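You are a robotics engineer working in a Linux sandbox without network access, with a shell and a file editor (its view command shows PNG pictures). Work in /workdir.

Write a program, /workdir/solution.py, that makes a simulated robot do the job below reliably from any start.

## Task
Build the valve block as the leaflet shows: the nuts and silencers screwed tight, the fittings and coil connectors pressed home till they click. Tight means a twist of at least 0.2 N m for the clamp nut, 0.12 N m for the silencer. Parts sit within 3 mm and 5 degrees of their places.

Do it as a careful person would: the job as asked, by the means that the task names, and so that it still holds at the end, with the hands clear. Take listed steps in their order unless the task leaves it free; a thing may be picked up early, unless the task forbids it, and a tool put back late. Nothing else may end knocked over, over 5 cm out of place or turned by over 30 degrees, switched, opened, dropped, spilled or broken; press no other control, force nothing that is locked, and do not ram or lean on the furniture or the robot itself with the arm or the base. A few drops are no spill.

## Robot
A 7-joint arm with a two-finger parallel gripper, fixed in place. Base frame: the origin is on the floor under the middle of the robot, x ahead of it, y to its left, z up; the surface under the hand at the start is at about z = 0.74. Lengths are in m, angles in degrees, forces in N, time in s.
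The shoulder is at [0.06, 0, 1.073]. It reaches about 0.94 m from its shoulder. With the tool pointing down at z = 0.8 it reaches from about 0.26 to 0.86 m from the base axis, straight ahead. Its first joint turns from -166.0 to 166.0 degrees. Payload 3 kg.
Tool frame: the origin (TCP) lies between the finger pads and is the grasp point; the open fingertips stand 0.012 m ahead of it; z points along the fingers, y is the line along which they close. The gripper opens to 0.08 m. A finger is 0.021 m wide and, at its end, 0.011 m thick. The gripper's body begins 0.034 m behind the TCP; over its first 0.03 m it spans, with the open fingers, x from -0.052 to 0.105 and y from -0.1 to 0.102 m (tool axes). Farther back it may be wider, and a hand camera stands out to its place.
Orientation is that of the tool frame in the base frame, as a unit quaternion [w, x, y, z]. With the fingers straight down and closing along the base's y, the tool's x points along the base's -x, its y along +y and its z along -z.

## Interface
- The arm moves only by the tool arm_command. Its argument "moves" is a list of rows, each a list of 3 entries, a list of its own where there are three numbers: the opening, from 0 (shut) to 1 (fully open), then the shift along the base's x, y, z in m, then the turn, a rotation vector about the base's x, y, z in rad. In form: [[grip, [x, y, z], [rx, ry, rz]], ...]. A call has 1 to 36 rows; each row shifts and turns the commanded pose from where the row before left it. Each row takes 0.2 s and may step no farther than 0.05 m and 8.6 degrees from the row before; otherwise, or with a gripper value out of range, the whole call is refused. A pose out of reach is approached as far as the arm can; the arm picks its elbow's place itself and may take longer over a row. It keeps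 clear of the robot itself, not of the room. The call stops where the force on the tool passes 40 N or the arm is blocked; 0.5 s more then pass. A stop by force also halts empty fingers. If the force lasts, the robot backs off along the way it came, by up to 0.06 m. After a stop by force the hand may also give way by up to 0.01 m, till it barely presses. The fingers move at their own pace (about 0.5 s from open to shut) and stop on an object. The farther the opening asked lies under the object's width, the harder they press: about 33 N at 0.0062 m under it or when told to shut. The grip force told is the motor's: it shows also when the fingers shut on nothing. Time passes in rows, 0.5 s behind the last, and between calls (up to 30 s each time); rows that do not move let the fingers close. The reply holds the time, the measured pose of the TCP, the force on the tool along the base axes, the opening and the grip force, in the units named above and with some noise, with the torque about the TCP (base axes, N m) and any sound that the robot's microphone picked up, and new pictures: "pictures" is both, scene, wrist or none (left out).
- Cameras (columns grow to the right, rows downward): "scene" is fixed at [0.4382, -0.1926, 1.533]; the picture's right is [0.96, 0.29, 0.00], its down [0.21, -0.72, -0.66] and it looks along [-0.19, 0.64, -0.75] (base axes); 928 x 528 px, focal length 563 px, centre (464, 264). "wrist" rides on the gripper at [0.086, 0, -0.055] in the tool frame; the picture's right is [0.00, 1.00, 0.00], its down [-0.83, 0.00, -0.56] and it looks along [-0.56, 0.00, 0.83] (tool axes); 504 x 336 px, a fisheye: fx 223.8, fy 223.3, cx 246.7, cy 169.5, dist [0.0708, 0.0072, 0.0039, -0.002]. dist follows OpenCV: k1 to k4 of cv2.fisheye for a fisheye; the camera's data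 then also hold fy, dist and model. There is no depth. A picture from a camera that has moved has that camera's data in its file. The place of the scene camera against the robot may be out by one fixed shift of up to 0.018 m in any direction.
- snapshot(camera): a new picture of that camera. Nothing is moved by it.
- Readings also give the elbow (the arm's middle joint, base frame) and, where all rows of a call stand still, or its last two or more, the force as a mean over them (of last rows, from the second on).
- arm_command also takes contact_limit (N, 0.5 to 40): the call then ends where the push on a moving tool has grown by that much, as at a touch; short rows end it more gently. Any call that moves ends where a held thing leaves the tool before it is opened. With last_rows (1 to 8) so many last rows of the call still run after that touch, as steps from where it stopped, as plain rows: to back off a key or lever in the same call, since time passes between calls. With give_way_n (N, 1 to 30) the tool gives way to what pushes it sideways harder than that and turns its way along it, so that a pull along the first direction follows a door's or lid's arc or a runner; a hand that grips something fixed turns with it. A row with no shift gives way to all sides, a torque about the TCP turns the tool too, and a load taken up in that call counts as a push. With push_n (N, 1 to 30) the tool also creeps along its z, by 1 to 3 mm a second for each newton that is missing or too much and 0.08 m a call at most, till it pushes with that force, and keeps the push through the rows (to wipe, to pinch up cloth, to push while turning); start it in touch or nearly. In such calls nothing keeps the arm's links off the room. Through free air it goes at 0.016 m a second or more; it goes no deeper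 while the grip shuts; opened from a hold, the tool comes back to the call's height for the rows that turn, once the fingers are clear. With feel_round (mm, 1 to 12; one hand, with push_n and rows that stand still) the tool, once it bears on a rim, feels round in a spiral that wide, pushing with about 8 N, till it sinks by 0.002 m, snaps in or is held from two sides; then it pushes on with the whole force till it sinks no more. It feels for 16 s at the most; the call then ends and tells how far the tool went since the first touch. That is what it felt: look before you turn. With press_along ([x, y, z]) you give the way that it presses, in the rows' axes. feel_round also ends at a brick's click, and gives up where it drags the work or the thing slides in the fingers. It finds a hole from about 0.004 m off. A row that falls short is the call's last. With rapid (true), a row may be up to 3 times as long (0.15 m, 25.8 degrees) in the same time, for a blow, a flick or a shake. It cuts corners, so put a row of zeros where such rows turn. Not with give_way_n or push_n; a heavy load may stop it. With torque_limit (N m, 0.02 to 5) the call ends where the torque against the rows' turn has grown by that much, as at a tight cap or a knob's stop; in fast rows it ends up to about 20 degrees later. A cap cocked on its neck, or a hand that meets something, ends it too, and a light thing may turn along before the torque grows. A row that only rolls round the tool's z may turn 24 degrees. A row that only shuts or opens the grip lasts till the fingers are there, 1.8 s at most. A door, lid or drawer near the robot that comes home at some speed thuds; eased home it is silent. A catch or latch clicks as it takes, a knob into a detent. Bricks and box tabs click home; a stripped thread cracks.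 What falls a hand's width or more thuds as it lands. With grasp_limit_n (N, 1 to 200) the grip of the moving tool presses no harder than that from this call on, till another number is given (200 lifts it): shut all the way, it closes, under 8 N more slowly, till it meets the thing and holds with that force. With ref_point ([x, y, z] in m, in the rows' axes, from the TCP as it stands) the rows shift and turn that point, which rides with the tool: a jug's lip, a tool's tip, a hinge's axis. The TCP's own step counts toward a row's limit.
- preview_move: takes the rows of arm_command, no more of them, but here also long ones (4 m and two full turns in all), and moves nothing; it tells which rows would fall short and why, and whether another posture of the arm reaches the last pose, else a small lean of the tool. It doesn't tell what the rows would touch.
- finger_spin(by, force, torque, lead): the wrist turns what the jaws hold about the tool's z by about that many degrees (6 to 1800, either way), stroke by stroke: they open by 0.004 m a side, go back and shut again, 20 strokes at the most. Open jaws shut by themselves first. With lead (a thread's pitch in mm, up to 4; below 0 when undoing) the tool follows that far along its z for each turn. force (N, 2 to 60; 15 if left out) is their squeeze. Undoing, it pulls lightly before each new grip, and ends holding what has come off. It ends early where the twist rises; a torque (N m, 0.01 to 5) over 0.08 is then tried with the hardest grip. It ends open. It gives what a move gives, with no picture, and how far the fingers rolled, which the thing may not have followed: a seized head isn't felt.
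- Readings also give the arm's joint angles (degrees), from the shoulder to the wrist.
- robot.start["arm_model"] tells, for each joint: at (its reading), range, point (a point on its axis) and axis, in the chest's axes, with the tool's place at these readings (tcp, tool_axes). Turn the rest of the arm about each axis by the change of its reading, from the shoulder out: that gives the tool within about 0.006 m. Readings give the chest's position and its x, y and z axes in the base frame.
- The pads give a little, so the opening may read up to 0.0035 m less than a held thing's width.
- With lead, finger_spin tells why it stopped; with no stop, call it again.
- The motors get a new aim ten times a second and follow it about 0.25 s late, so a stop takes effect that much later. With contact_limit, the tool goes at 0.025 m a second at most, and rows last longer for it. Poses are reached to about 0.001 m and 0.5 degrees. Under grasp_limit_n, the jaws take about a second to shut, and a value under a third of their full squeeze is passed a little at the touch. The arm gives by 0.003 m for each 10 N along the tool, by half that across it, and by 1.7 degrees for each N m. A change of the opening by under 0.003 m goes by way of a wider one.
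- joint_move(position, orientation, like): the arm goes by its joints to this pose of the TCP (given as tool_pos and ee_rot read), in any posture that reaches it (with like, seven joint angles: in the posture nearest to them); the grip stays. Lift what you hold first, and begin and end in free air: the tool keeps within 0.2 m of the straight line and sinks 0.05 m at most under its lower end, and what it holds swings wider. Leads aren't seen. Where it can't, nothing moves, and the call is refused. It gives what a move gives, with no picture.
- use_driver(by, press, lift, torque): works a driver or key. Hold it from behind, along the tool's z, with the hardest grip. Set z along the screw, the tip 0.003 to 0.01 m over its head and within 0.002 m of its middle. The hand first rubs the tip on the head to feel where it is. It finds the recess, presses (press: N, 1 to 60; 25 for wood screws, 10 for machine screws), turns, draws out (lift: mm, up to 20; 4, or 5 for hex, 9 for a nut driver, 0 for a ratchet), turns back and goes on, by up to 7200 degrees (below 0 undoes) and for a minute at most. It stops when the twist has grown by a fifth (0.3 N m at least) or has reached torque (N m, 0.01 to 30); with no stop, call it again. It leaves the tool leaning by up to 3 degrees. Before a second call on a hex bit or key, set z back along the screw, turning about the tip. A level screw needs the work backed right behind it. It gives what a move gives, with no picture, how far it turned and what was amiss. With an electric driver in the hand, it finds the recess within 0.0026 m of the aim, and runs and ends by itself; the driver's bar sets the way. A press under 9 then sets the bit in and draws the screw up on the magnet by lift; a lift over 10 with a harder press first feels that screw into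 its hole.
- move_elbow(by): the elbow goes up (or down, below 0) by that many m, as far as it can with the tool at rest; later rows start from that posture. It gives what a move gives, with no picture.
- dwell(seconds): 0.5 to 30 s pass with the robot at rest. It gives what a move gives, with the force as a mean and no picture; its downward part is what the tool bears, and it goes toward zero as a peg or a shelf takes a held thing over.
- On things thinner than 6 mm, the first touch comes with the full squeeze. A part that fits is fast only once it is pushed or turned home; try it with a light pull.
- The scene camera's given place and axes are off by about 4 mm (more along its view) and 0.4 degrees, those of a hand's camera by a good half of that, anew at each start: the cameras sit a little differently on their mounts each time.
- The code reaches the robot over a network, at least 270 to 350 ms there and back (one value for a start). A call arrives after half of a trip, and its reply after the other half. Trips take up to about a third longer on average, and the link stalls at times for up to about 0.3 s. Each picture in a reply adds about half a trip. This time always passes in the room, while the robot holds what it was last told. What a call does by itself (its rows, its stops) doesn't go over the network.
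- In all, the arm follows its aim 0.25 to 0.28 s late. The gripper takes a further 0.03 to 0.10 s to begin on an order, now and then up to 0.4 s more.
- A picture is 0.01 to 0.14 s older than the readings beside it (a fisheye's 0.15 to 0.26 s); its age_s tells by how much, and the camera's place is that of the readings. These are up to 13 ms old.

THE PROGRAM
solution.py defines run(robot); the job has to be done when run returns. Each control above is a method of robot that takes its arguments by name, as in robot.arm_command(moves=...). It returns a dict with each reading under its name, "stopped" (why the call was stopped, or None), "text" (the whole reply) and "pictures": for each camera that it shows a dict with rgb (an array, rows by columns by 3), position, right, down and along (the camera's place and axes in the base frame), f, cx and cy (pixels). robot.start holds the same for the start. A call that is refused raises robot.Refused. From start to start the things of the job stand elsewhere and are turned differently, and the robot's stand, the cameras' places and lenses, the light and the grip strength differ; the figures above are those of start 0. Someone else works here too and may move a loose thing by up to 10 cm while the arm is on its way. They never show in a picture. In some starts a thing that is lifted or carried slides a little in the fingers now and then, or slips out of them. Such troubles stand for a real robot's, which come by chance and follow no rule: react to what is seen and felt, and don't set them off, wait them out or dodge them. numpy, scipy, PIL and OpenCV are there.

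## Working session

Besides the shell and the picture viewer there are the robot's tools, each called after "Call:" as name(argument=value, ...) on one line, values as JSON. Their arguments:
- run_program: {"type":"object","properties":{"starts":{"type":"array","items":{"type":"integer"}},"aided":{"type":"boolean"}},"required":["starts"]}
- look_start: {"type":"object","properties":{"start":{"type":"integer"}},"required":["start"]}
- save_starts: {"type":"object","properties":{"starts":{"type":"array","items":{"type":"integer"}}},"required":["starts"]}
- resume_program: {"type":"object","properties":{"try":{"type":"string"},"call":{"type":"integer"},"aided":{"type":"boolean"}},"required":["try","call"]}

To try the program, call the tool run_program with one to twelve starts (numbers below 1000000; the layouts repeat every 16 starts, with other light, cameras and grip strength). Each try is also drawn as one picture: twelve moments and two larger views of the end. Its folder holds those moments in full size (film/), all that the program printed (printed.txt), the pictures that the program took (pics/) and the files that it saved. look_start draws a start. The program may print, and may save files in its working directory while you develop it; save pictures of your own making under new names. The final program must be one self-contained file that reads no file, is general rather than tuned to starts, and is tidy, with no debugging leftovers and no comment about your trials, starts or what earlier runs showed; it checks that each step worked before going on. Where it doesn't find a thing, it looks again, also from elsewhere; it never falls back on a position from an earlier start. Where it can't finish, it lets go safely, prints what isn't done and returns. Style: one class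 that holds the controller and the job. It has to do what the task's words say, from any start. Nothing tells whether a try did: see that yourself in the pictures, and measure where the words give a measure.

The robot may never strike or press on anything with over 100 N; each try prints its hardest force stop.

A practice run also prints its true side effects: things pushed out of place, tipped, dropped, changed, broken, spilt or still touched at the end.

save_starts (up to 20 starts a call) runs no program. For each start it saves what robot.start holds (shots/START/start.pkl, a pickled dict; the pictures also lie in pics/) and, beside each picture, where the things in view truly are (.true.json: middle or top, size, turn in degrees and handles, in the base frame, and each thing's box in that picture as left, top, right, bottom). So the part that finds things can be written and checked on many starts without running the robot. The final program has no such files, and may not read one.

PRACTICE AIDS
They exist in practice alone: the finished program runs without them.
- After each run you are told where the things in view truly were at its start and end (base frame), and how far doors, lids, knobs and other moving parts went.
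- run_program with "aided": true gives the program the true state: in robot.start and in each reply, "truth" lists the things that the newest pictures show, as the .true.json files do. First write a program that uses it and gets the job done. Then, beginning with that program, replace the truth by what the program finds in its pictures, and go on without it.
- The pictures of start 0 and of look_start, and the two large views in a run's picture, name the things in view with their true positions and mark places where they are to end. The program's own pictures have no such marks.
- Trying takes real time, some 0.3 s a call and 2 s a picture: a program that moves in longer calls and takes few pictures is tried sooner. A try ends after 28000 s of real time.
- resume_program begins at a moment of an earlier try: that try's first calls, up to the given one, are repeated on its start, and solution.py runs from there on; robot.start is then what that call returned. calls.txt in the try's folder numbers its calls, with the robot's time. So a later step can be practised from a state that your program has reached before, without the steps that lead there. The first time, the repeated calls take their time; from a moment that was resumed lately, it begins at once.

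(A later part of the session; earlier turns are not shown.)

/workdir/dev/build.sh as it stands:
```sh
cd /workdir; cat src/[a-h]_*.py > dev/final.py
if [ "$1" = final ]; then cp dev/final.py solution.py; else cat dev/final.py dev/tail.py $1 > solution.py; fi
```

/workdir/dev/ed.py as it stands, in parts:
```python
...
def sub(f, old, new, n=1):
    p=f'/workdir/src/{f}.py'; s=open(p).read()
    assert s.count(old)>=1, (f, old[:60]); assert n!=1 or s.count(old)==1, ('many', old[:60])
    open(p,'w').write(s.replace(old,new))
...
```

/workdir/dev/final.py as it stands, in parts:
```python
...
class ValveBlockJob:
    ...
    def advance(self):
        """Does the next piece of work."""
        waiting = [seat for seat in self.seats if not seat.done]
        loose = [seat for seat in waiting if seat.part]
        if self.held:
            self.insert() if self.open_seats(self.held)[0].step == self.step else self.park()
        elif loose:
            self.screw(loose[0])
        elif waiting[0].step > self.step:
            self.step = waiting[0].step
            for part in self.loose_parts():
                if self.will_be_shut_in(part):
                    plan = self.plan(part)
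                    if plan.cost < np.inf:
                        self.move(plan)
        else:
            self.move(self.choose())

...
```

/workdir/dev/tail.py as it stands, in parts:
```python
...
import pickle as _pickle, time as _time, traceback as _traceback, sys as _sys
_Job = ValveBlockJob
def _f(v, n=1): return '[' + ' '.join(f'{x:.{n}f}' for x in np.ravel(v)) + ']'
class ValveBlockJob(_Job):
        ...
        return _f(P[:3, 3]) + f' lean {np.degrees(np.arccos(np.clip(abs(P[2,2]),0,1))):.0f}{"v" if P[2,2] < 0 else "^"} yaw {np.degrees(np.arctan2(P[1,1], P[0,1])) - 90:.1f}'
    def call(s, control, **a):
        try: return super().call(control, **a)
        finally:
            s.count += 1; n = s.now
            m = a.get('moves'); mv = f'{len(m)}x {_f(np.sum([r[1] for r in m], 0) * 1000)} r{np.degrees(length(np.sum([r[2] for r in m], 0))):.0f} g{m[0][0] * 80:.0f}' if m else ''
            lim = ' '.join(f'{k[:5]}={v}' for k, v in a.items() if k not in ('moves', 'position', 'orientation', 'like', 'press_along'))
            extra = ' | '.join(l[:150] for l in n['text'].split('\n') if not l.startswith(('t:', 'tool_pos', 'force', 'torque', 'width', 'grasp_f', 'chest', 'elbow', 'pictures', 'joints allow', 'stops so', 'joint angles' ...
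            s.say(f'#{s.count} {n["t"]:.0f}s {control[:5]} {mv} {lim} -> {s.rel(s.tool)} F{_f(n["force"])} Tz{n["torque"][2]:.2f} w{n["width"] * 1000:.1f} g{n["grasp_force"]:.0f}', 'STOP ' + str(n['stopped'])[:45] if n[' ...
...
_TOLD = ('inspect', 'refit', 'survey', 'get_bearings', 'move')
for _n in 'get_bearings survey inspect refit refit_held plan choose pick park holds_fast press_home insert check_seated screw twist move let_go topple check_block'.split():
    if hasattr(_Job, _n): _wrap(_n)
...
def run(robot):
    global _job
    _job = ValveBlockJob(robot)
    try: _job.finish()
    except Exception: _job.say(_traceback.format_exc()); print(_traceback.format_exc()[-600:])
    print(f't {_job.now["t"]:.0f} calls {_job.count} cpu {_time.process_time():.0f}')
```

```bash
cd /workdir; cat src/a_geometry.py src/b_models.py
```

```text
"""Builds the valve block: silencers, fittings, valves, clamp bar, nuts, coil connectors.

Lengths are in mm and angles in degrees. Poses are 4 x 4 matrices in the base frame, lowered
so that the table top is z = 0. Things are modelled as sets of convex solids; the same models
serve to find them in the pictures and to keep the hand clear of them.
"""
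from functools import lru_cache
from itertools import product
from types import SimpleNamespace as Record

import cv2
import numpy as np
from scipy.spatial import ConvexHull
from scipy.spatial.transform import Rotation

TABLE_HEIGHT = 740.0
OVERHANG = 27.0  # how far the arm may stand out over a table edge that has a wall behind it
GIVE = 0.3  # how far the arm yields to a newton along the tool
X, Y, Z = np.eye(3)
inv = np.linalg.inv


# Poses

def motion(steps):
    """Poses from rows of a shift and a rotation vector."""
    steps = np.asarray(steps, float)
    poses = np.tile(np.eye(4), steps.shape[:-1] + (1, 1))
    turns = Rotation.from_rotvec(steps[..., 3:].reshape(-1, 3), degrees=True).as_matrix()
    poses[..., :3, :3] = turns.reshape(steps.shape[:-1] + (3, 3))
    poses[..., :3, 3] = steps[..., :3]
    return poses


def shift(x=0.0, y=0.0, z=0.0):
    return motion(np.stack(np.broadcast_arrays(x, y, z, 0, 0, 0), -1))


def turn(axis, degrees):
    return motion(np.multiply.outer(degrees, np.r_[0, 0, 0, axis]))


def apply(poses, points):
    """Points moved by a pose, or by each of several poses."""
    moved = points @ np.swapaxes(poses[..., :3, :3], -1, -2)
    return moved + (poses[..., None, :3, 3] if np.ndim(points) > 1 else poses[..., :3, 3])


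def stepped(pose, way, swing):
    """A pose shifted, and turned about its own origin, in base axes."""
    return shift(*pose[:3, 3] + way) @ motion(np.r_[0, 0, 0, swing]) @ shift(*-pose[:3, 3]) @ pose


def spin(start, goal):
    """Rotation vector from one orientation to another, in base axes."""
    change = goal[..., :3, :3] @ np.swapaxes(start[..., :3, :3], -1, -2)
    return Rotation.from_matrix(change).as_rotvec(degrees=True)


def length(vectors):
    return np.linalg.norm(vectors, axis=-1)


def unit(vectors):
    return vectors / (length(vectors)[..., None] + 1e-9)


def down(x, y, z, yaw, tilt=0.0):
    """Tool pose with the fingers down; the camera is behind the yaw, and rises with the tilt."""
    return shift(x, y, z) @ turn(Z, yaw) @ turn(Y, 180 + np.asarray(tilt))


# Solids and shapes

def solid(colour, corners):
    """Convex solid with its bounding planes, triangles, and edges with the faces that meet there."""
    corners = np.array(corners, float)
    hull = ConvexHull(corners)
    face, side = np.nonzero(hull.neighbors > np.arange(len(hull.simplices))[:, None])
    meeting = hull.equations[np.c_[face, hull.neighbors[face, side]], :3]
    ends = corners[hull.simplices[face[:, None], (side[:, None] + [1, 2]) % 3]]
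    bent = (meeting[:, 0] * meeting[:, 1]).sum(1) < 0.9999
    return Record(colour=colour, corners=corners, edges=ends[bent], meeting=meeting[bent],
                  planes=np.unique(hull.equations.round(5), axis=0).astype(np.float32),
                  triangles=corners[hull.simplices], normals=hull.equations[:, :3])


def box(colour, width, depth, low, high, x=0.0, y=0.0):
    spans = (x - width / 2, x + width / 2), (y - depth / 2, y + depth / 2), (low, high)
    return solid(colour, list(product(*spans)))


def rod(colour, radius, low, high, x=0.0, y=0.0, sides=16, top=None):
    angles = np.arange(sides) * 2 * np.pi / sides
    ring = np.c_[np.cos(angles), np.sin(angles), np.zeros(sides)]
    return solid(colour, np.r_[ring * radius + [x, y, low], ring * (top or radius) + [x, y, high]])


def entry(body, eye, rays):
    """How far from the eye each ray enters a solid; infinite where it misses."""
    slope = np.tensordot(body.planes[:, :3], rays, (1, -1)) + np.float32(1e-12)
    eye = np.reshape(eye, (1,) * (rays.ndim - eye.ndim) + eye.shape)
    reach = -np.moveaxis(eye @ body.planes[:, :3].T + body.planes[:, 3], -1, 0) / slope
    near, far = (reach * (slope < 0)).max(0), (reach + np.float32(1e20) * (slope < 0)).min(0)
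    return np.where((0 < near) & (near < far), near, np.inf)


def in_sight(solids, points, eye):
    """Which points no solid hides from the eye."""
    rays = (points - eye).astype(np.float32)
    distance = length(rays)
    rays, eye = rays / distance[..., None], eye.astype(np.float32)
    return np.all([entry(body, eye, rays) > distance - 0.4 for body in solids], 0)


def edge_points(solids, step):
    """Points along the edges, with their directions, adjoining faces and shares of length."""
    edges = np.concatenate([body.edges for body in solids])
    ways = edges[:, 1] - edges[:, 0]
    counts = np.ceil(length(ways) / step).astype(int)
    index = np.repeat(np.arange(len(edges)), counts)
    along = np.concatenate([(np.arange(count) + 0.5) / count for count in counts])
    return Record(points=edges[index, 0] + along[:, None] * ways[index], ways=unit(ways)[index],
                  meeting=np.concatenate([body.meeting for body in solids])[index],
                  size=(length(ways) / counts)[index])


def edges_in_sight(solids, edges, eye):
    """Which edge points show: sharp edges in front, and the outline of round faces."""
    facing = ((eye - edges.points)[..., None, :] * edges.meeting).sum(-1) > 0
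    smooth = (edges.meeting[:, 0] * edges.meeting[:, 1]).sum(1) > 0.8
    shown = np.where(smooth, facing[..., 0] != facing[..., 1], facing.any(-1))
    return shown & in_sight(solids, edges.points, eye)


def face_points(solids, count):
    """Points strewn over the faces. Small solids tell the most, so they get more than their share."""
    chance = np.random.default_rng(0)
    areas = [length(np.cross(*(body.triangles[:, 1:] - body.triangles[:, :1]).swapaxes(0, 1))) / 2
             for body in solids]
    shares = np.array([area.sum() for area in areas])
    shares = shares * (shares.max() / shares).clip(max=8) ** 0.5
    columns = []
    for body, area, share in zip(solids, areas, shares):
        number = int(np.ceil(count * share / shares.sum()))
        picked = np.searchsorted(area.cumsum(), (np.arange(number) + 0.5) / number * area.sum())
        points = np.einsum('nk,nkd->nd', chance.dirichlet([1, 1, 1], number), body.triangles[picked])
        columns.append((points, body.normals[picked], np.full(number, share / number),
                        np.full(number, SHADE[body.colour])))
    points, normals, size, colour = map(np.concatenate, zip(*columns))
    return Record(points=points, normals=normals, size=size, colour=colour)


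# Colours as seen against the table's: log red over green, log blue over green, log brightness.
# Each is a list of clusters, given by their middle and their spread.
PALE_BLUE = (0.0, 0.01, 0.0), (0.024, 0.06, 0.5)
ALUMINIUM = (0.14, -0.08, 0.15), (0.05, 0.09, 0.45)
COLOURS = {
    'table': [PALE_BLUE],
    'wall': [((-0.6, 0.9, -0.9), (0.4, 0.3, 0.6))],
    'red': [((1.0, -0.08, -0.78), (0.28, 0.13, 0.4))],
    'green': [((-0.6, -0.44, -0.85), (0.2, 0.15, 0.4))],
    'blue': [((-0.37, 0.38, -0.76), (0.13, 0.11, 0.35))],
    'cyan': [((-0.4, 0.22, -0.1), (0.14, 0.07, 0.3))],
    'orange': [((0.55, -0.8, -0.3), (0.1, 0.26, 0.45))],
    'brass': [((0.31, -0.63, -0.4), (0.09, 0.22, 0.6))],
    'bronze': [((0.29, -0.28, -0.24), (0.06, 0.1, 0.4))],
    'wood': [((0.31, -0.37, -0.3), (0.06, 0.1, 0.55))],
    'black': [((0.07, -0.02, -1.1), (0.1, 0.09, 0.3))],
    'dark': [((0.11, -0.05, -0.7), (0.05, 0.07, 0.4))],
    'grey': [((0.11, -0.07, -0.2), (0.045, 0.06, 0.35))],
    'light': [ALUMINIUM],
    'mirror': [PALE_BLUE, ALUMINIUM, ((0.06, 0.25, -0.2), (0.06, 0.18, 0.35))],
    'unknown': [],
}
SHADE = {name: index for index, name in enumerate(COLOURS)}

BLOCK_TOP = 31.2
STATIONS = {'blue valve': -54, 'green valve': -18, 'blanking block': 18, 'red valve': 54}
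SILENCER_PORTS = (-121.3, -29.4), (121.3, -29.4)
FITTING_PORTS = (-54, -34), (-18, -34), (54, -34)
STUDS = (-96, 10), (96, 10)


def manifold_solids():
    top = BLOCK_TOP
    solids = [box('light', 276, 100, 7.3, top), box('dark', 296, 114, 0, 7.3),
              rod('brass', 6.1, top, top + 0.6, 18, -34, sides=6)]
    solids += [rod('grey', 5, top, top + 0.05, *port) for port in SILENCER_PORTS + FITTING_PORTS]
    for x in STATIONS.values():
        solids += [rod('black', 6.1, top, top + 0.05, x, 2), rod('brass', 4.6, top, top + 7.8, x, 2, top=2.8),
                   rod('black', 4.7, top, top + 0.05, x, 30), rod('brass', 3.2, top, top + 6.2, x, 30, top=2.5)]
    for stud in STUDS:
        solids += [rod('light', 6.4, top, 57.7, *stud, sides=6), rod('light', 2.9, 57.7, 80.2, *stud)]
    return solids


def block_solids(colour):
    return [box(colour, 22, 56, 0, 26.2), rod('black', 5, -0.1, 0, y=-14), rod('black', 3.6, -0.1, 0, y=14)]


def valve_solids(colour):
    return block_solids(colour) + [
        box('black', 20.8, 20.9, 26.2, 39.7, y=17.3), box('light', 10, 10, 39.7, 45.8, y=17.1),
        rod('brass', 2.6, 26.2, 26.3, y=-22, sides=12)]


@lru_cache
def hand_solids(opening):
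    """The fingers, the gripper's body, its camera and the wrist, in the tool's frame."""
    def taper(*levels):
        return solid('unknown', [(x * half, y, z) for half, inner, outer, z in levels
                                 for x in (-1, 1) for y in (inner, outer)])

    def level(side, half, inner, outer, z):
        return half, side * (opening / 2 + inner), side * (opening / 2 + outer), z

    fingers = [taper(*(level(side, *sizes) for sizes in levels)) for side in (-1, 1) for levels in (
        [(10.5, 0, 11.5, 12), (10.5, 0, 12, -4)],
        [(12, 1, 23.5, -4), (15.5, 8, 27, -33)])]
    return fingers + [taper((21, -102, 102, -33), (31, -104, 104, -60), (31, -104, 104, -108)),
                      box('unknown', 36, 30, -108, -53, x=90), box('unknown', 60, 30, -108, -75, x=50),
                      box('unknown', 24, 42, -108, -50, x=-41), rod('unknown', 48, -220, -108, sides=8)]


def sight_lines(count):
    """Directions spread evenly over a sphere."""
    height, angle = 1 - (2 * np.arange(count) + 1) / count, np.arange(count) * np.pi * (3 - 5 ** 0.5)
    return np.c_[np.sqrt(1 - height ** 2)[:, None] * np.c_[np.cos(angle), np.sin(angle)], height]


SIGHTS = sight_lines(200)


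def probe(shape, eyes, count):
    """For each eye: points on the faces and edges that it sees, the faces' colours, and the worth of both."""
    faces, edges, eyes = shape.faces, shape.edges, eyes[:, None]
    facing = (unit(eyes - faces.points) * faces.normals).sum(-1).clip(0)
    areas = facing * faces.size * in_sight(shape.solids, faces.points, eyes)
    lengths = edges_in_sight(shape.solids, edges, eyes) * edges.size * (3 + shape.radius / 20)
    lots = (np.arange(count) + 0.5) / count
    spots, lines = (np.array([np.searchsorted(row, lots * row[-1]) for row in weights.cumsum(1)])
                    for weights in (areas, lengths))
    points = np.concatenate([faces.points[spots], edges.points[lines], (edges.points + edges.ways)[lines]], 1)
    return np.float32(points.swapaxes(1, 2)), faces.colour[spots], np.c_[areas.sum(1), lengths.sum(1)]


def make_shape(solids, key, rests=(), step=2.0, doubt=0.42, stress=1, is_round=False, slopes=False):
    """A thing's model.

    It has a key colour, which may be stressed, ways to rest besides upright, and a rating that is too poor.
    """
    corners = np.concatenate([body.corners for body in solids])
    middle, half = (corners.min(0) + corners.max(0)) / 2, np.ptp(corners, axis=0) / 2
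    rests = np.array([np.eye(4)] + [turn(*rest) for rest in rests]) @ shift(*-middle)
    rests[:, 2, 3] -= apply(rests, corners)[..., 2].min(1)
    shape = Record(solids=solids, corners=corners, middle=middle, radius=length(half), rests=rests,
                   marks=middle + np.outer([1, -1], Z * length(half) if is_round else half),
                   faces=face_points(solids, 600), edges=edge_points(solids, step),
                   key=SHADE[key], doubt=doubt, is_round=is_round, slopes=slopes)
    shape.faces.size[shape.faces.colour == shape.key] *= stress
    eyes = np.split(middle + SIGHTS * (150 + shape.radius), 20)
    shape.probes = [np.concatenate(column) for column in zip(*(probe(shape, some, 40) for some in eyes))]
    return shape


def make_shapes():
    """All things on the table, in the order in which they are looked for."""
    block_rests = (Y, 90), (Y, -90), (X, 90), (X, -90)
    round_rests = (Y, 90), (Y, 180)
    sheet = solid('light', list(product((-210, 210), (-2, 2), (0, 328))) @ turn(X, 36)[:3, :3])
    bar = [box('dark', 215.7, 15.9, 0, 9.7)] + [rod('black', 3.5, -0.1, 9.8, x) for x, _ in STUDS]
    rest = [box('wood', 9.5, 44, 0, 12, -70), box('wood', 9.5, 44, 0, 12, 70), box('wood', 130, 11.5, 0, 4)]
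    silencer = [rod('brass', 3.5, 0, 9), rod('black', 12.2, 9, 24.3), rod('bronze', 10.1, 24.3, 46.5, top=8.1)]
    nut = [rod('orange', 13.5, 0, 16, top=12.9), rod('brass', 5.2, 16, 16.1), rod('black', 3.3, -0.1, 16.2)]
    connector = [box('grey', 21.5, 21.5, 0, 21.4), rod('orange', 5.7, 21.4, 26), box('black', 12, 12, -0.1, 0)]
    fitting = [rod('mirror', 3.6, 0, 10.5), rod('mirror', 6.8, 10.5, 26.5), rod('light', 6.8, 26.5, 29.3, top=5.5),
               rod('cyan', 7, 29.3, 31.9), rod('blue', 2.9, 31.9, 32)]
    return {
        'leaflet': make_shape([sheet], 'light', step=5),
        'manifold': make_shape(manifold_solids(), 'light', step=4, doubt=0.55),
        'holder': make_shape([box('dark', 92, 136, 0, 17)], 'dark', step=4, doubt=0.6),
        'clamp bar': make_shape(bar, 'dark', [(X, 90)], doubt=0.6, slopes=True),
        'rest': make_shape(rest, 'wood', doubt=0.35),
        **{f'{colour} valve': make_shape(valve_solids(colour), colour, [*block_rests, (X, 157)])
           for colour in ('red', 'green', 'blue')},
        'nut': make_shape(nut, 'orange', round_rests, is_round=True),
        'silencer': make_shape(silencer, 'bronze', [*round_rests, (Y, 100)], is_round=True),
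        'connector': make_shape(connector, 'grey', round_rests),
        'fitting': make_shape(fitting, 'cyan', round_rests, doubt=0.29, stress=5, is_round=True),
        'blanking block': make_shape(block_solids('mirror'), 'mirror', [*block_rests, (Y, 180)]),
    }
```

```bash
cd /workdir; cat src/c_vision0.py src/d_vision1.py src/e_vision2.py
```

```text
# Cameras

def project(view, points):
    """Pixels, as column + 1j * row, of points given in the camera's frame."""
    right, below, ahead = np.moveaxis(points, -1, 0)
    if view.lens is None:
        scale = 1 / np.maximum(ahead, 1)
    else:
        radius = np.sqrt(right * right + below * below) + 1e-6
        angle = np.minimum(np.arctan2(radius, ahead), 1.6)
        scale = angle * np.polyval(view.lens, angle * angle) / radius
    return right * scale * view.focal[0] + view.centre[0] + 1j * (below * scale * view.focal[1] + view.centre[1])


@lru_cache
def pixel_rays(size, focal, centre, lens):
    """Direction of every pixel in the camera's frame."""
    flat = (np.stack(np.indices(size)[::-1], -1) - centre) / focal
    radius = length(flat) + 1e-9
    angle = np.arctan(radius) if lens is None else radius
    for _ in range(0 if lens is None else 8):
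        angle = radius / np.polyval(lens, angle ** 2)
    return np.dstack([flat * (np.sin(angle) / radius)[..., None], np.cos(angle)]).astype(np.float32)


def make_view(picture, mount=np.eye(4)):
    """A picture with its camera, whose given place is corrected by the mount."""
    axes = np.transpose([picture['right'], picture['down'], picture['along']])
    given = shift(*np.multiply(picture['position'], 1000) - TABLE_HEIGHT * Z)
    given[:3, :3] = Rotation.from_matrix(axes).as_matrix()
    lens = (*picture['dist'][::-1], 1.0) if 'dist' in picture else None
    focal, centre = (picture['f'], picture.get('fy', picture['f'])), (picture['cx'] - 0.5, picture['cy'] - 0.5)
    image = cv2.GaussianBlur(picture['rgb'].astype(np.float32), (0, 0), 0.6)
    rays = pixel_rays(image.shape[:2], focal, centre, lens)
    rim = cv2.dilate(np.uint8((picture['rgb'].max(2) < 3) & (rays[..., 2] < 0.6)), np.ones((9, 9))) > 0
    rim[:3] = rim[-3:] = rim[:, :3] = rim[:, -3:] = True
    return Record(image=image, given=given, pose=given @ mount, rays=rays, rim=rim, masks=[],
                  lens=lens and np.float32(lens), focal=focal, centre=centre)


def pixel_index(view, pixels):
    """Flat index of the nearest pixels; outside the picture, that of its rim."""
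    height, width = view.image.shape[:2]
    rows, columns = (pixels.imag + 0.5).astype(np.int32), (pixels.real + 0.5).astype(np.int32)
    return rows.clip(0, height - 1) * width + columns.clip(0, width - 1)


def paint(view, solids, pose):
    """Adds solids to what the view is expected to show."""
    local = inv(view.pose) @ pose
    eye, axes = inv(local)[:3, 3].astype(np.float32), local[:3, :3].astype(np.float32)
    for body in solids:
        along = np.linspace(body.edges[:, 0], body.edges[:, 1], 7).reshape(-1, 3)
        points = apply(local, along)
        if points[:, 2].max() > 0:
            pixels = project(view, points)
            window = tuple(slice(max(int(line.min()) - 3, 0), max(int(line.max()) + 4, 0))
                           for line in (pixels.imag, pixels.real))
            depth = entry(body, eye, view.rays[window] @ axes)
            nearer = depth < view.depth[window]
            view.depth[window][nearer] = depth[nearer]
            view.expected[window][nearer] = SHADE[body.colour]


def expect(view, scenery):
    """Works out the depth and colour of each pixel from the view's masks and some pairs of solids and pose."""
    view.depth = np.where(view.rim, 0, 1e4).astype(np.float32)
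    view.expected = np.full(view.rim.shape, SHADE['unknown'], np.uint8)
    for solids, pose in view.masks + scenery:
        paint(view, solids, pose)


# Finding things

def find_edges(view, pixels, normals, span):
    """Offset along each normal to the clearest edge nearby, and how clear that is."""
    offsets = np.arange(-span - 1, span + 1.01, 0.25)
    path = pixels[:, None] + offsets * normals[:, None]
    profile = cv2.remap(view.image, np.float32(path.real), np.float32(path.imag), cv2.INTER_CUBIC)
    slope, offsets = length(profile[:, 4:] - profile[:, :-4]), offsets[3:-3]
    before, here, after = slope[:, :-2], slope[:, 1:-1], slope[:, 2:]
    peaks = np.sqrt(here) * (here >= before) * (here > after) * np.exp(-0.5 * (offsets / span) ** 2)
    best = np.arange(len(pixels)), peaks.argmax(1)
    fine = 0.125 * (before - after)[best] / np.minimum((before + after - 2 * here)[best], -1e-6)
    return offsets[best[1]] + fine.clip(-0.25, 0.25), (here[best] / 12).clip(0, 1) * (peaks[best] > 1)


def align(shape, pose, views, spread, axes=np.eye(4), spans=(3, 2, 1.5, 1.5), mount=(1e-3,) * 6):
    """Fits a shape's edges to those in the views.

    The spread tells how far the pose may shift and turn along the given axes, the mount the same
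    for the camera on the hand. Returns the pose, the camera's correction and the share that fits.
    """
    pivot = axes.copy()
    pivot[:3, 3] = apply(pose, shape.middle)
    stiffness = np.diag((0.7 / np.maximum(np.r_[spread, mount], 1e-3)) ** 2)
    state, share = np.zeros(12), 0.0
    for span in spans:
        states = state + np.r_[np.zeros((1, 12)), 0.02 * np.eye(12)]
        poses = pivot @ motion(states[:, :6]) @ inv(pivot) @ pose
        slopes, misses, weights = [np.zeros((0, 12))], [[]], [[]]
        for view in views:
            local = inv(view.pose @ motion(states[:, 6:])) @ poses
            points = apply(local[0], shape.edges.points)
            shown = length(points) < view.depth.ravel()[pixel_index(view, project(view, points))] - 0.5
            shown &= edges_in_sight(shape.solids, shape.edges, inv(local[0])[:3, 3])
            if shown.any():
                pixels = project(view, apply(local, shape.edges.points[shown]))
                ahead = project(view, apply(local[0], (shape.edges.points + shape.edges.ways)[shown]))
                normals = 1j * np.exp(1j * np.angle(ahead - pixels[0]))
                offsets, clearness = find_edges(view, pixels[0], normals, span)
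                slopes.append(((pixels[1:] - pixels[0]) / normals).real.T / 0.02)
                misses.append(offsets)
                weights.append([clearness * shape.edges.size[shown], shape.edges.size[shown]])
        if len(slopes) == 1:
            break
        slopes, misses = np.concatenate(slopes), np.concatenate(misses)
        weights, sizes = np.concatenate(weights[1:], 1)
        step = np.zeros(12)
        for _ in range(8):
            trust = weights / (1 + ((misses - slopes @ step) / (0.25 * span)) ** 2) / 2
            step = np.linalg.solve(slopes.T @ (slopes * trust[:, None]) + stiffness,
                                   slopes.T @ (trust * misses) - stiffness @ state)
        state = state + step
        share = weights[abs(misses - slopes @ step) < 0.6].sum() / sizes.sum()
    return pivot @ motion(state[:6]) @ inv(pivot) @ pose, motion(state[6:]), share


def tones(image):
    logs = np.log(image)
    return np.stack([logs[..., 0] - logs[..., 1], logs[..., 2] - logs[..., 1], logs.mean(-1)], -1)


def pale_blue(view):
    """Pixels that are pale blue beside the greys of the room."""
    red, blue, bright = np.moveaxis(tones(cv2.GaussianBlur(view.image, (0, 0), 1.5) + 10), -1, 0)
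    pale = (blue - red < 0.7) & (bright > np.percentile(bright, 90) - 1.1)
    return (pale & (abs(red - np.percentile(red[pale], 75) + 0.17) < 0.08)
            & (abs(blue - np.percentile(blue[pale], 25) - 0.2) < 0.13))


def table_plane(view):
    """Where each pixel's ray meets the height of the table top; far away for rays that do not."""
    rays, eye = view.rays @ view.pose[:3, :3].T, view.pose[:3, 3]
    return (eye - rays * (eye[2] / np.minimum(rays[..., 2:], -0.01)))[..., :2]


def find_table(views, masks, shoulder):
    """The table top and the walls at it, given its pixels. Its frame stands on the edge nearest the robot."""
    flats, points = [table_plane(view) for view in views], []
    for flat, mask in zip(flats, masks):
        mask = cv2.morphologyEx(np.uint8(mask & (length(flat) < 1500)), cv2.MORPH_OPEN, np.ones((5, 5)))
        count, labels, patches, _ = cv2.connectedComponentsWithStats(cv2.dilate(mask, np.ones((15, 15))))
        if count > 1:
            points.append(flat[(labels == 1 + patches[1:, cv2.CC_STAT_AREA].argmax()) & (mask > 0)])
    if not points:
        raise RuntimeError('the table is not in sight')
    points = np.concatenate(points)
    middle, _, angle = cv2.minAreaRect(np.float32(points))
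    frame = max(turn(Z, angle + np.arange(0, 360, 90)), key=lambda axes: axes[:2, 1] @ (middle - shoulder[:2]))
    low, high = np.percentile(points @ frame[:2, :2], (0.02, 99.98), axis=0)
    pose, (width, depth) = frame @ shift((low[0] + high[0]) / 2, low[1]), high - low

    red, blue, _ = np.concatenate([tones(view.image + 10).reshape(-1, 3) for view in views]).T
    across, along = ((np.concatenate(flats).reshape(-1, 2) - pose[:2, 3]) @ pose[:2, :2]).T
    walls = [box('unknown', width + 400, 200, 0, 900, y=depth + OVERHANG + 100)]
    for side in -1, 1:
        strip = (abs(side * across - width / 2 - 100) < 70) & (abs(along - depth / 2) < depth / 2)
        if (blue - red > 0.8)[strip].sum() > 0.15 * strip.sum():
            walls.append(box('unknown', 200, 3 * depth, 0, 900, side * (width / 2 + OVERHANG + 100)))
    return Record(pose=pose, width=width, depth=depth, walls=walls,
                  solids=[box('table', width, depth, -20, -3, y=depth / 2)])


def read_colours(view, table):
    """Rates each pixel for each colour, given pixels most of which show the table."""
    pixels = view.image[table if table.sum() > 500 else ~view.rim]
    redness = tones(pixels + 10)[:, 0]
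    reference = np.median(pixels[abs(redness - np.percentile(redness, 30)) < 0.04], 0)
    relative = view.image / reference + 0.08
    seen = tones(relative).reshape(-1, 3).T.copy()
    view.fit = np.zeros((len(COLOURS), seen.shape[1]), np.float16)
    for index, clusters in enumerate(COLOURS.values()):
        for middle, spread in np.float32(clusters):
            distance = (((seen - middle[:, None]) / spread[:, None]) ** 2).sum(0)
            view.fit[index] = np.maximum(view.fit[index], 1 / (1 + (distance / 5) ** 2))
    surroundings = tones(cv2.medianBlur(np.uint8(view.image), 45) / reference + 0.08).reshape(-1, 3).T
    distance = (((seen - surroundings) / [[0.08], [0.1], [0.4]]) ** 2).sum(0)
    view.fit[SHADE['unknown']] = 0.7 / (1 + (distance / 5) ** 2)
    across, along = (cv2.Sobel(np.log(relative), -1, *order, scale=1 / 8) for order in ((1, 0), (0, 1)))
    xx, yy, xy = (cv2.GaussianBlur((one * other).sum(-1), (0, 0), 0.7).ravel()
                  for one, other in ((across, across), (along, along), (across, along)))
    view.grain = ((yy - xx - 2j * xy) / (xx + yy + 0.03 ** 2)).astype(np.complex64)


def score(shape, poses, views, fine=True):
    """Rates poses by colours and edges: how much they explain, what share of the most, and that most."""
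    total, possible = np.zeros((2, len(poses)))
    for view in views:
        local = (inv(view.pose) @ poses).astype(np.float32)
        middle = apply(local, shape.middle)
        rows = np.flatnonzero(middle[:, 2] + shape.radius > 0.4 * length(middle))
        if not len(rows):
            continue
        local, middle = local[rows, :3], middle[rows]
        towards = -(middle[:, None] @ local[..., :3])[:, 0]
        sight = (towards @ SIGHTS.T).argmax(1)
        points, colours, worth = (probe(shape, shape.middle + towards, 300) if fine
                                  else (column[sight] for column in shape.probes))
        points, count = local[..., :3] @ points + local[..., 3:], colours.shape[1]
        pixels = project(view, points.swapaxes(1, 2)).reshape(-1, 3, count)
        index = pixel_index(view, pixels[:, :2])
        distance = np.sqrt((points[..., :2 * count] ** 2).sum(1)).reshape(-1, 2, count)
        weights = (distance < view.depth.take(index) - 0.5) / count
        weights *= (worth * (200 / length(middle)).clip(max=1.5)[:, None])[..., None]
        spots, ways = index[:, 0], pixels[:, 2] - pixels[:, 1]
        gains = view.fit[colours, spots] - view.fit[view.expected.take(spots), spots]
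        agreement = (view.grain.take(index[:, 1]) * ways.conj() / (ways + 1e-6)).real
        total[rows] += (weights[:, 0] * gains + weights[:, 1] * agreement).sum(1)
        possible[rows] += weights.sum((1, 2))
    quality = total / (possible + 100)
    return Record(merit=total * abs(quality), quality=quality, seen=possible / shape.probes[2].sum(1).mean())


def guesses(shape, views, table, count, chance):
    """Resting poses that put the shape's key colour on pixels which show it and are not yet explained."""
    keyed = shape.faces.points[shape.faces.colour == shape.key]
    air = box('unknown', table.width, table.depth, 0, 45, y=table.depth / 2)
    found = [np.zeros((0, 4, 4))]
    for view in views:
        gain = view.fit[shape.key] - np.take_along_axis(view.fit, view.expected.reshape(1, -1), 0)[0]
        pixels, eye = np.flatnonzero(gain > 0.4), view.pose[:3, 3]
        rays = view.rays.reshape(-1, 3)[pixels] @ view.pose[:3, :3].T
        floors = (eye[2] + rays[:, 2] * view.depth.ravel()[pixels]).clip(0)
        over_table = entry(air, apply(inv(table.pose), eye), rays @ table.pose[:3, :3]) < np.inf
        usable = np.flatnonzero(over_table & (rays[:, 2] < -0.3) & (floors < BLOCK_TOP + 1))
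        if len(usable):
            number = count // len(views)
            picked = chance.choice(usable, number)
            poses = turn(Z, chance.uniform(0, 360, number)) @ chance.choice(shape.rests, number)
            poses[:, 2, 3] += floors[picked] * (chance.random(number) < 0.5)
            points = (poses @ shift(*chance.choice(keyed, number).T))[:, :3, 3]
            poses[:, :3, 3] += eye + rays[picked] * ((points[:, 2] - eye[2]) / rays[picked, 2])[:, None] - points
            found.append(poses)
    return np.concatenate(found)


def level_axes(poses):
    """Level frames headed along the first axis of each pose that lies flat."""
    flat = np.where(abs(poses[..., 2:3, 0]) < 0.7, poses[..., :2, 0], poses[..., :2, 2])
    return turn(Z, np.degrees(np.arctan2(flat[..., 1], flat[..., 0])))


def evolve(shape, poses, views, spread, chance, axes=None, rounds=5, keep=3, brood=30):
    """Improves poses by random steps that shrink; returns the best distinct ones, best first."""
    merits = score(shape, poses, views, fine=False).merit
    for age in range(rounds + 1):
        order = np.argsort(-merits)
        marks = apply(poses[order], shape.marks)
        alive, free = [], np.ones(len(order), bool)
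        while free.any() and len(alive) < max(keep * 0.75 ** age, min(keep, 5)):
            alive.append(free.argmax())
            free &= length(marks - marks[alive[-1]]).max(1) > min(0.6 * shape.radius, 15) * 0.85 ** age
        poses, merits = poses[order[alive]], merits[order[alive]]
        if age < rounds:
            parents = np.repeat(poses, brood, 0)
            pivots = level_axes(parents) if axes is None else np.tile(axes, (len(parents), 1, 1))
            pivots[:, :3, 3] = apply(parents, shape.middle)
            steps = chance.laplace(size=(len(parents), 6)) * (chance.random((len(parents), 6)) < 0.65)
            young = pivots @ motion(steps * spread * 0.72 ** age) @ inv(pivots) @ parents
            poses = np.concatenate([poses, young])
            merits = np.concatenate([merits, score(shape, young, views, fine=False).merit])
    return poses


def slides(shape, reach):
    """Spread for a thing that lies flat; the clamp bar may also slope along its length."""
    swing = np.degrees(reach / shape.radius)
    return np.array([2 * reach, reach, reach, 0, swing, swing] if shape.slopes else [reach, reach, 0, 0, 0, swing])


def settle(shape, poses, views, spread, chance, axes=None, **effort):
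    """The best pose near the given ones, fitted to the edges, with its rating."""
    poses = evolve(shape, poses, views, spread, chance, axes, **effort)[:2]
    spans = (2, 1.5) if shape.radius < 60 else (6, 3, 2, 1.5)
    poses = np.array([align(shape, pose, views, spread, level_axes(pose) if axes is None else axes, spans)[0]
                      for pose in poses])
    rating = score(shape, poses, views)
    best = rating.merit.argmax()
    return Record(pose=poses[best], **{name: values[best] for name, values in vars(rating).items()})


def untwisted(shape, pose, like):
    """A round thing's pose, turned about its own axis to agree with another."""
    change = inv(like) @ pose
    twist = np.degrees(np.arctan2(change[1, 0] - change[0, 1], change[0, 0] + change[1, 1]))
    return pose @ turn(Z, -twist) if shape.is_round else pose


def stands(pose):
    """Whether a part is upright on the table."""
    return pose[2, 2] > 0.9999 and abs(pose[2, 3]) < 0.5


def identify(shape, near, views, chance):
    """Decides how a thing lies at a place: in one of its resting poses, or else propped up on something."""
    middle, floor = apply(near, shape.middle), max(apply(near, shape.corners)[:, 2].min(), 0)
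    headings = shift(middle[0], middle[1]) @ level_axes(near) @ turn(Z, np.arange(0, 360, 180 if shape.slopes else 30))
    found = [settle(shape, shift(z=height) @ headings @ rest, views, slides(shape, 3 + shape.radius / 50), chance, keep=5)
             for rest in shape.rests for height in ({0, floor} if floor > 3 else {0})]
    found[0].merit *= 1.04
    best = max(found, key=lambda match: match.merit)
    if len(shape.rests) > 1:
        spread = np.r_[2, 2, 3, np.degrees([3 / shape.radius] * 3)]
        propped = settle(shape, np.array([match.pose for match in found]), views, spread, chance, brood=60)
        if propped.merit > 1.12 * best.merit and apply(propped.pose, shape.corners)[:, 2].min() > -2.5:
            return propped
    return best


def clear_of(scenery, shape, poses):
    """Those of the poses that do not put the shape's middle in or against a known thing."""
    for solids, pose in scenery:
        middles = apply(inv(pose), apply(poses, shape.middle))
        gaps = [(middles @ body.planes[:, :3].T + body.planes[:, 3]).max(1) for body in solids]
        poses = poses[np.min(gaps, 0) > 3.5]
    return poses


def search(shape, views, table, scenery, chance):
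    """The likeliest places of a thing among what the views show and the scenery does not explain."""
    poses, matches = clear_of(scenery, shape, guesses(shape, views, table, 2500, chance)), []
    if len(poses):
        poses = evolve(shape, poses, views, slides(shape, 1.5 + shape.radius / 12), chance, None, 7, 50, 10)
    while len(poses := clear_of(scenery, shape, poses)) and len(matches) < 3:
        best = poses[score(shape, poses, views).merit.argmax()]
        matches.append(identify(shape, best, views, chance))
        if matches[-1].quality > shape.doubt + 0.1:
            break
        scenery = scenery + [(shape.solids, best)]
    return matches
```

```bash
cd /workdir; cat dev/p1.py dev/p2.py dev/p3.py dev/ed.py dev/short.sh dev/v3.py dev/view.py
```

```text
import sys,pickle,time; sys.path.insert(0,'/workdir/dev')
from final import *
import final
W={**pickle.load(open('x0.pkl','rb')),**pickle.load(open('x1.pkl','rb'))}
SH=make_shapes(); final.make_shapes=lambda:SH
class Sim(ValveBlockJob):
    def where(s,P): return (inv(s.manifold.pose)@P)[:3,3].round().astype(int).tolist()
    def glide(s,goal,*a,**k): s.aim=goal; s.now=dict(s.now,**{'joint angles':solve(s.arm,goal[None],s.joints)[0][0]}); return False
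    def swing(s,goal,j): s.aim=goal; s.now=dict(s.now,**{'joint angles':j}); s.log.append(f'^{goal[2,3]:.0f}')
    tool=property(lambda s:s.aim if hasattr(s,'aim') else tool_pose(s.now))
    def look(s): return None
    def refit(s,*a): return True
    def refit_held(s,v,**k): pass
    def refit_manifold(s,v): pass
    def check_seated(s,*a): pass
    def inspect(s,part,tool,opening): s.go(tool, max(100 - tool[2, 3], 60), opening)
    def grip(s,o): s.opening=o; s.now=dict(s.now,width=(o or s.width)/1000)
    def press_home(s,t): s.log.append(f'put l{np.degrees(np.arccos(-t[2,2].clip(-1,1))):.0f} r{room(s.ground(),t[None],releasing_hand(s.width))[0]}'); return True
    def pick(s,p):
        t=p.start@p.grasp; s.log.append(f'\n  {p.part.name} {s.where(p.start)} c{p.cost:.1f} w{p.width:.0f}+{p.opening-p.width:.0f} l{np.degrees(np.arccos(-t[2,2].clip(-1,1))):.0f} r{room(s.ground(p.part),t[None],hand_points(round(p.width),round(p.opening)))[0]}'+('' if p.seats else ' PARK')+f' q{postures(s.arm,s.ground(),t[None])[0][0][2:6].round()}'); s.worst.append((round(p.cost),p.part.name,'' if p.seats else 'PARK')); super().pick(p)
    def park(s): part=s.held; super().park(); s.log.append(f'parked {s.where(part.pose)} {part.pose[2,2]:.1f}')
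    def screw(s,seat):
        st,span=s.screwing_arc(seat,seat.part.kind.widths[0]); s.go(st,30); s.glide(st@turn(Z,span*0)); s.log.append(f'span {span}'); seat.done=True
for n in eval(sys.argv[1]):
    j=Sim(Record(start=pickle.load(open(f'../shots/{n}/start.pkl','rb')))); j.table,th=W[n]; j.log=[]; j.worst=[]; t0=time.time()
    for nm,P,q in th:
        t=[t for t in j.things if t.name==nm and t.pose is None][0]
        if P[2,2]<-.9 and nm=='fitting': P=shift(*P[:2,3])
        if nm=='clamp bar' and P[2,2]<.5: P=shift(*P[:2,3],0)@level_axes(P)
        t.pose=P
    g=j.table.pose@down(0,115,215,90); j.swing(g,postures(j.arm,j.ground(),g[None])[0][0])
    try:
        for k in range(60):
            if all(s.done for s in j.seats): break
            j.advance()
    except RuntimeError as e: j.log.append(f'FAIL {e}'); j.worst.append((99,str(e)))
    print(n,f'{time.time()-t0:.0f}s',*(j.log if len(sys.argv)>2 else [[w for w in j.worst if w[0]>7],'maxz',max(int(x[1:]) for x in j.log[2:] if x[0]=='^')]),flush=True)
import sys; n=int(sys.argv[1]); name=sys.argv[2]; sys.argv=['','[]']
from p1 import *
j=Sim(Record(start=pickle.load(open(f'../shots/{n}/start.pkl','rb')))); j.table,th=W[n]
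for nm,P,q in th: [t for t in j.things if t.name==nm and t.pose is None][0].pose=P
print('shoulder',j.where(shift(*j.arm.pivots[0])))
for part in [t for t in j.things if t.name==name]:
    g=j.ground(part); k=part.kind; c=plan_move(j.arm,g,part,part.pose).cost
    print(name,j.where(part.pose),'tilt',part.pose[2,2].round(2),'cost',c)
    if c<12: continue
    print('  near',[(t.name,j.where(t.pose)) for t in j.things if length(t.pose[:3,3]-part.pose[:3,3])<170 and t is not part])
    for label,g in (('all',g),('fixed only',j.ground(*j.loose_parts()))):
        rows=[]
        for i in np.flatnonzero(k.costs<5):
            T=part.pose@k.twins@k.grasps[i]; T=T[T[:,2,2]<-.45]
            if len(T): rows+=[(i,t,r) for t,r in zip(T,room(g,T,hand_points(round(k.widths[i]),round(k.openings[i])))) if r]
        print(' ',label,len(rows),'with room; plan',plan_move(j.arm,g,part,part.pose).cost)
        if rows:
            T=np.array([r[1] for r in rows]); q,st=postures(j.arm,g,T)
            for a in np.argsort([k.costs[r[0]]+ROOM_COSTS[r[2]]+min(s,50) for r,s in zip(rows,st)])[:3]:
                i,t,r=rows[a]; print('    w',k.widths[i],k.costs[i],'lean',np.degrees(np.arccos(-t[2,2])).round(),'room',r,q[a].round(),st[a].round(1),'wrist dist',length(t[:3,3]-200*t[:3,2]-j.arm.pivots[0]).round(),fits_in_hand(part,i))
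import sys; sys.argv=['','[]']
from p1 import *
def world(n):
    j=Sim(Record(start=pickle.load(open(f'../shots/{n}/start.pkl','rb')))); j.table,th=W[n]; j.log=[]; j.worst=[]
    for nm,P,q in th: [t for t in j.things if t.name==nm and t.pose is None][0].pose=P
    return j,{t.name:t for t in j.things}
if __name__=='__main__':
    j,T=world(6); print('6 rest in bar frame',(inv(T['clamp bar'].pose)@T['rest'].pose)[:2].round(2))
    j,T=world(8); b=T['blanking block']; print('8 blank in table frame',(inv(j.table.pose)@b.pose)[:2].round(2),j.table.width,'leaflet',(inv(j.table.pose)@T['leaflet'].pose)[:2].round(2), 'shoulder',apply(inv(j.table.pose),j.arm.pivots[0]).round())
    g=j.ground(b); hp=hand_points(22,38)
    for skew in -30,-15,0,15,30:
      for flip in 0,180:
        tools=b.pose@down(0,0,16,90+flip+skew,np.arange(-60,61,10))@shift(0,0,-7)
        q,c=postures(j.arm,g,tools)
        print(skew,flip,' '.join(f'{r}/{d:.0f}/{x:.0f}' for r,d,x in zip(room(g,tools,hp),length(tools[:,:3,3]-200*tools[:,:3,2]-j.arm.pivots[0]),c)))
    j,T=world(9); g=j.ground()
    for z in 53,85:
        tools=j.manifold.pose@down(121.3,-29.4,z,np.arange(0,360,30)); q,c=postures(j.arm,g,tools); print(np.c_[q,c].round())
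import re
def sub(f, old, new, n=1):
    p=f'/workdir/src/{f}.py'; s=open(p).read()
    assert s.count(old)>=1, (f, old[:60]); assert n!=1 or s.count(old)==1, ('many', old[:60])
    open(p,'w').write(s.replace(old,new))
def defn(f, name, new):
    """replace a whole def (function or method)"""
    p=f'/workdir/src/{f}.py'; s=open(p).read()
    m=re.search(rf'^( *)def {name}\(.*?(?=^\1(?:def |@|# |class )|^(?:def |@|# |class )|\Z)', s, re.S|re.M); assert m, name
    tail=re.search(r'\n*\Z', m[0])[0]
    open(p,'w').write(s[:m.start()]+(new.strip('\n')+tail if new else '')+s[m.end():])
sed -E 's/ lean ([0-9]+)[v^] yaw/ l\1 y/g; s/stopped in row/row/; s/: the torque grew.*/ TQ/; s/: the force on the tool.*/ TOUCH/; s/ +mean force: / mF/; s/\[0.0 0.0 0.0\] //; s/0.13999999999999999/.14/; s/arm_c //' | cut -c1-${1:-170}
from view import *
from data import load
import time
CAL=pickle.load(open('calib.pkl','rb')); OLD={**pickle.load(open('w0.pkl','rb')),**pickle.load(open('w1.pkl','rb'))}
def low(T): T=T.copy(); T[2,3]-=740; return T
def offline(n):
    j=ValveBlockJob(Record(start=pickle.load(open(f'../shots/{n}/start.pkl','rb')))); S=load(n); M,j.mount=CAL[n]; j.table=OLD[n][0]; V=[]
    for s in S:
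        if s['tag'][0]=='A' and not (n==1 and s['tag']=='A1'):
            v=make_view(s,j.mount); v.masks=[(hand_solids(round(s['width']*1000))[:5],low(s['tool']))]; j.expect([v]); read_colours(v,v.expected==0); V.append(v)
    j.manifold.pose=M; j.expect(V); j.find(j.leaflet,V)
    return j,V
if __name__=='__main__':
  W={}
  for n in range(16)[int(sys.argv[1])::2]:
    j,V=offline(n); t0=time.time(); again=[]; j.overview=lambda s:again.append(1) or []
    j.survey(V); W[n]=j.table,[(t.name,t.pose,1) for t in j.things if t.pose is not None]
    old=[(a,P) for a,P,q in OLD[n][1]]; out=[]
    for t in j.things:
        if t.pose is None: out.append(f'MISSING {t.name}'); continue
        d=min([length(apply(P,t.shape.middle)-apply(t.pose,t.shape.middle)) for a,P in old if a==t.name],default=0)
        if d>3 or t.pose[2,2]<.999: out.append(f'{t.name} d{d:.0f} {(inv(j.manifold.pose)@t.pose)[:3,3].round().astype(int)} t{np.degrees(np.arccos(t.pose[2,2].clip(-1,1))):.0f}')
    print(n,f'{time.time()-t0:.0f}s again {len(again)}',' | '.join(out),flush=True)
  pickle.dump(W,open(f'x{sys.argv[1]}.pkl','wb'))
import sys,pickle,json; sys.path.insert(0,'/workdir/dev')
from final import *
import final, os
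_p='/tmp/shapes.pkl'
if os.path.exists(_p) and os.path.getmtime(_p)>os.path.getmtime('/workdir/src/b_models.py'): SH=pickle.load(open(_p,'rb'))
else: SH=make_shapes(); pickle.dump(SH,open(_p,'wb'))
final.make_shapes=lambda:SH
def looks(run):
    out={}
    with open(f'/workdir/runs/{run}/looks.pkl','rb') as f:
        while True:
            try: s=pickle.load(f); out[s['count']]=s
            except EOFError: return out
def picture(run,k):
    d=f'/workdir/runs/{run}/pics/'; f=sorted((x for x in os.listdir(d) if x.endswith('wrist.json')),key=lambda x:int(x.split('_')[0]))[k+1]
    p=json.load(open(d+f)); p['rgb']=cv2.imread(d+f[:-4]+'png')[...,::-1]; return p
class Replay(ValveBlockJob):
    def __init__(s,run):
        s.run,s.looks=run,looks(run)
        super().__init__(Record(start=pickle.load(open(f'/workdir/runs/{run}/start.pkl','rb')),snapshot=lambda camera:{'pictures':{'wrist':picture(run,list(s.looks).index(s.n))}}))
    tool=property(lambda s:s.st['tool'] if hasattr(s,'st') else tool_pose(s.now))
    def at(s,n):
        s.n=n; st=s.st=s.looks[n]; s.mount,s.aim,s.step,s.grasp=st['mount'],st['aim'],st['step'],st['grasp']; s.table=Record(**st['table'])
        s.now=dict(s.now,width=st['width'],**{'joint angles':st['q']}); s.opening=s.width=1000*st['width']
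        for k,d in zip(s.seats,st['done']): k.done,k.part=d,None
        for t,(name,P,k) in zip(s.things,st['things']):
            t.pose=P; t.seat=None if k is None else s.seats[k]
            if t.seat: t.seat.part=t
        s.held=None if st['held'] is None else s.things[st['held']]
        return s.look()
    def draw(s,view,things=None,scale=2):
        im=cv2.resize(np.uint8(view.image[...,::-1].clip(0,255)),None,fx=scale,fy=scale,interpolation=cv2.INTER_CUBIC); s.expect([view])
        for t in things or s.things:
            if t.pose is None: continue
            L=inv(view.pose)@t.pose; P=apply(L,t.shape.edges.points); px=project(view,P)
            ok=edges_in_sight(t.shape.solids,t.shape.edges,inv(L)[:3,3])&(length(P)<view.depth.ravel()[pixel_index(view,px)]+2)
            for p in px[ok]: cv2.circle(im,(int((p.real+.5)*scale),int((p.imag+.5)*scale)),0,(255,0,255),-1)
        cv2.putText(im,f'{s.run} #{s.n}',(60,20),0,.6,(0,255,255),2); return im
def sheet(ims,cols,name='/workdir/pics/s.png'):
    ims=list(ims)
    while len(ims)%cols: ims.append(ims[0]*0)
    cv2.imwrite(name,np.vstack([np.hstack(ims[k:k+cols]) for k in range(0,len(ims),cols)]))
if __name__=='__main__':
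    j=Replay(sys.argv[1]); ns=[int(a) for a in sys.argv[2:]]; sc=2 if len(ns)<2 else 1.5
    sheet([j.draw(j.at(max(k for k in j.looks if k<=n)),scale=sc) for n in ns],min(2,len(ns)))
```

```bash
cd /workdir/dev; export OMP_NUM_THREADS=1; python3 - <<'E'
from ed import *
p='/workdir/dev/tail.py'; s=open(p).read()
s=s.replace("""    def call(s, control, **a):
        try: return""","""    def call(s, control, **a):
        if s.now['t'] > 2300 or _time.time() - _T0 > 75 * 60: raise KeyError('watchdog')
        try: return""")
s=s.replace("_Job = ValveBlockJob\n","_Job = ValveBlockJob; _T0 = _time.time()\n")
s=s.replace("'get_bearings survey inspect refit refit_held plan choose pick park holds_fast press_home insert check_seated screw twist move let_go topple check_block'","'get_bearings survey inspect refit refit_manifold refit_held plan choose pick park holds_fast press_home insert check_seated screw unscrew leave_in vacate move let_go topple check_block'")
s=s.replace("""    print(f't {_job""","""    print('twists', [round(k.twist, 2) for k in _job.seats if k.twist], f'real {_time.time() - _T0:.0f}')
    print(f't {_job""")
open(p,'w').write(s)
sub('h_job',"""        elif waiting[0].step > self.step:
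""","""        elif waiting[0].step != self.step:
""")
E
sh build.sh; python3 p3.py
```

```text
6 rest in bar frame [[ 1.00e+00  1.00e-02  0.00e+00  9.41e+00]
 [-1.00e-02  1.00e+00 -0.00e+00  3.08e+01]]
8 blank in table frame [[-4.0000e-02 -1.0000e+00  0.0000e+00 -2.8578e+02]
 [ 1.0000e+00 -4.0000e-02 -0.0000e+00  4.3144e+02]] 695.2439633368172 leaflet [[  1.    -0.    -0.    15.57]
 [  0.     1.     0.   398.44]] shoulder [ 106. -334.  333.]
-30 0 0/751/2 0/758/1 0/771/1 0/789/1 0/812/inf 0/838/inf 4/866/inf 0/896/inf 0/926/inf 0/956/inf 0/984/inf 0/1010/inf 0/1034/inf
-30 180 0/1034/inf 0/1010/inf 0/984/inf 0/956/inf 0/926/inf 0/896/inf 0/866/inf 0/838/inf 0/812/inf 0/789/inf 0/771/2 0/758/2 0/751/2
-15 0 0/786/3 0/789/2 0/796/inf 0/809/inf 0/825/inf 4/844/inf 5/866/inf 2/890/inf 0/915/inf 0/940/inf 0/964/inf 0/986/inf 0/1007/inf
-15 180 0/1007/inf 0/986/inf 0/964/inf 0/940/inf 0/915/inf 0/890/inf 0/866/inf 0/844/inf 0/825/inf 0/809/inf 0/796/inf 0/789/2 0/786/3
0 0 0/828/inf 0/826/inf 0/827/inf 0/832/inf 0/841/inf 0/852/inf 0/866/inf 1/883/inf 0/900/inf 0/918/inf 0/937/inf 0/955/inf 0/973/inf
0 180 0/973/inf 0/955/inf 0/937/inf 0/918/inf 0/900/inf 0/883/inf 0/866/inf 0/852/inf 3/841/inf 0/832/inf 0/827/inf 0/826/inf 0/828/inf
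15 0 0/873/inf 0/866/inf 0/861/inf 0/859/inf 0/859/inf 0/861/inf 0/866/inf 1/874/inf 0/883/inf 0/894/inf 0/906/inf 0/919/inf 0/933/inf
15 180 0/933/inf 0/919/inf 0/906/inf 0/894/inf 0/883/inf 0/874/inf 0/866/inf 0/861/inf 3/859/inf 0/859/inf 0/861/inf 0/866/inf 0/873/inf
30 0 0/918/inf 0/906/inf 0/895/inf 0/885/inf 0/877/inf 0/871/inf 0/866/inf 0/865/inf 0/865/inf 0/868/inf 0/873/inf 0/880/inf 0/889/inf
30 180 0/889/inf 0/880/inf 0/873/inf 0/868/inf 0/865/inf 0/865/inf 0/866/inf 0/871/inf 4/877/inf 0/885/inf 0/895/inf 0/906/inf 0/918/inf
[[ 0.  0.  0.  0.  0.  0.  0. inf]
 [ 0.  0.  0.  0.  0.  0.  0. inf]
 [ 0.  0.  0.  0.  0.  0.  0. inf]
 [ 0.  0.  0.  0.  0.  0.  0. inf]
 [ 0.  0.  0.  0.  0.  0.  0. inf]
 [ 0.  0.  0.  0.  0.  0.  0. inf]
 [ 0.  0.  0.  0.  0.  0.  0. inf]
 [ 0.  0.  0.  0.  0.  0.  0. inf]
 [ 0.  0.  0.  0.  0.  0.  0. inf]
 [ 0.  0.  0.  0.  0.  0.  0. inf]
 [ 0.  0.  0.  0.  0.  0.  0. inf]
 [ 0.  0.  0.  0.  0.  0.  0. inf]]
[[ 0.  0.  0.  0.  0.  0.  0. inf]
 [ 0.  0.  0.  0.  0.  0.  0. inf]
 [ 0.  0.  0.  0.  0.  0.  0. inf]
 [ 0.  0.  0.  0.  0.  0.  0. inf]
 [ 0.  0.  0.  0.  0.  0.  0. inf]
 [ 0.  0.  0.  0.  0.  0.  0. inf]
 [ 0.  0.  0.  0.  0.  0.  0. inf]
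 [ 0.  0.  0.  0.  0.  0.  0. inf]
 [ 0.  0.  0.  0.  0.  0.  0. inf]
 [ 0.  0.  0.  0.  0.  0.  0. inf]
 [ 0.  0.  0.  0.  0.  0.  0. inf]
 [ 0.  0.  0.  0.  0.  0.  0. inf]]
```

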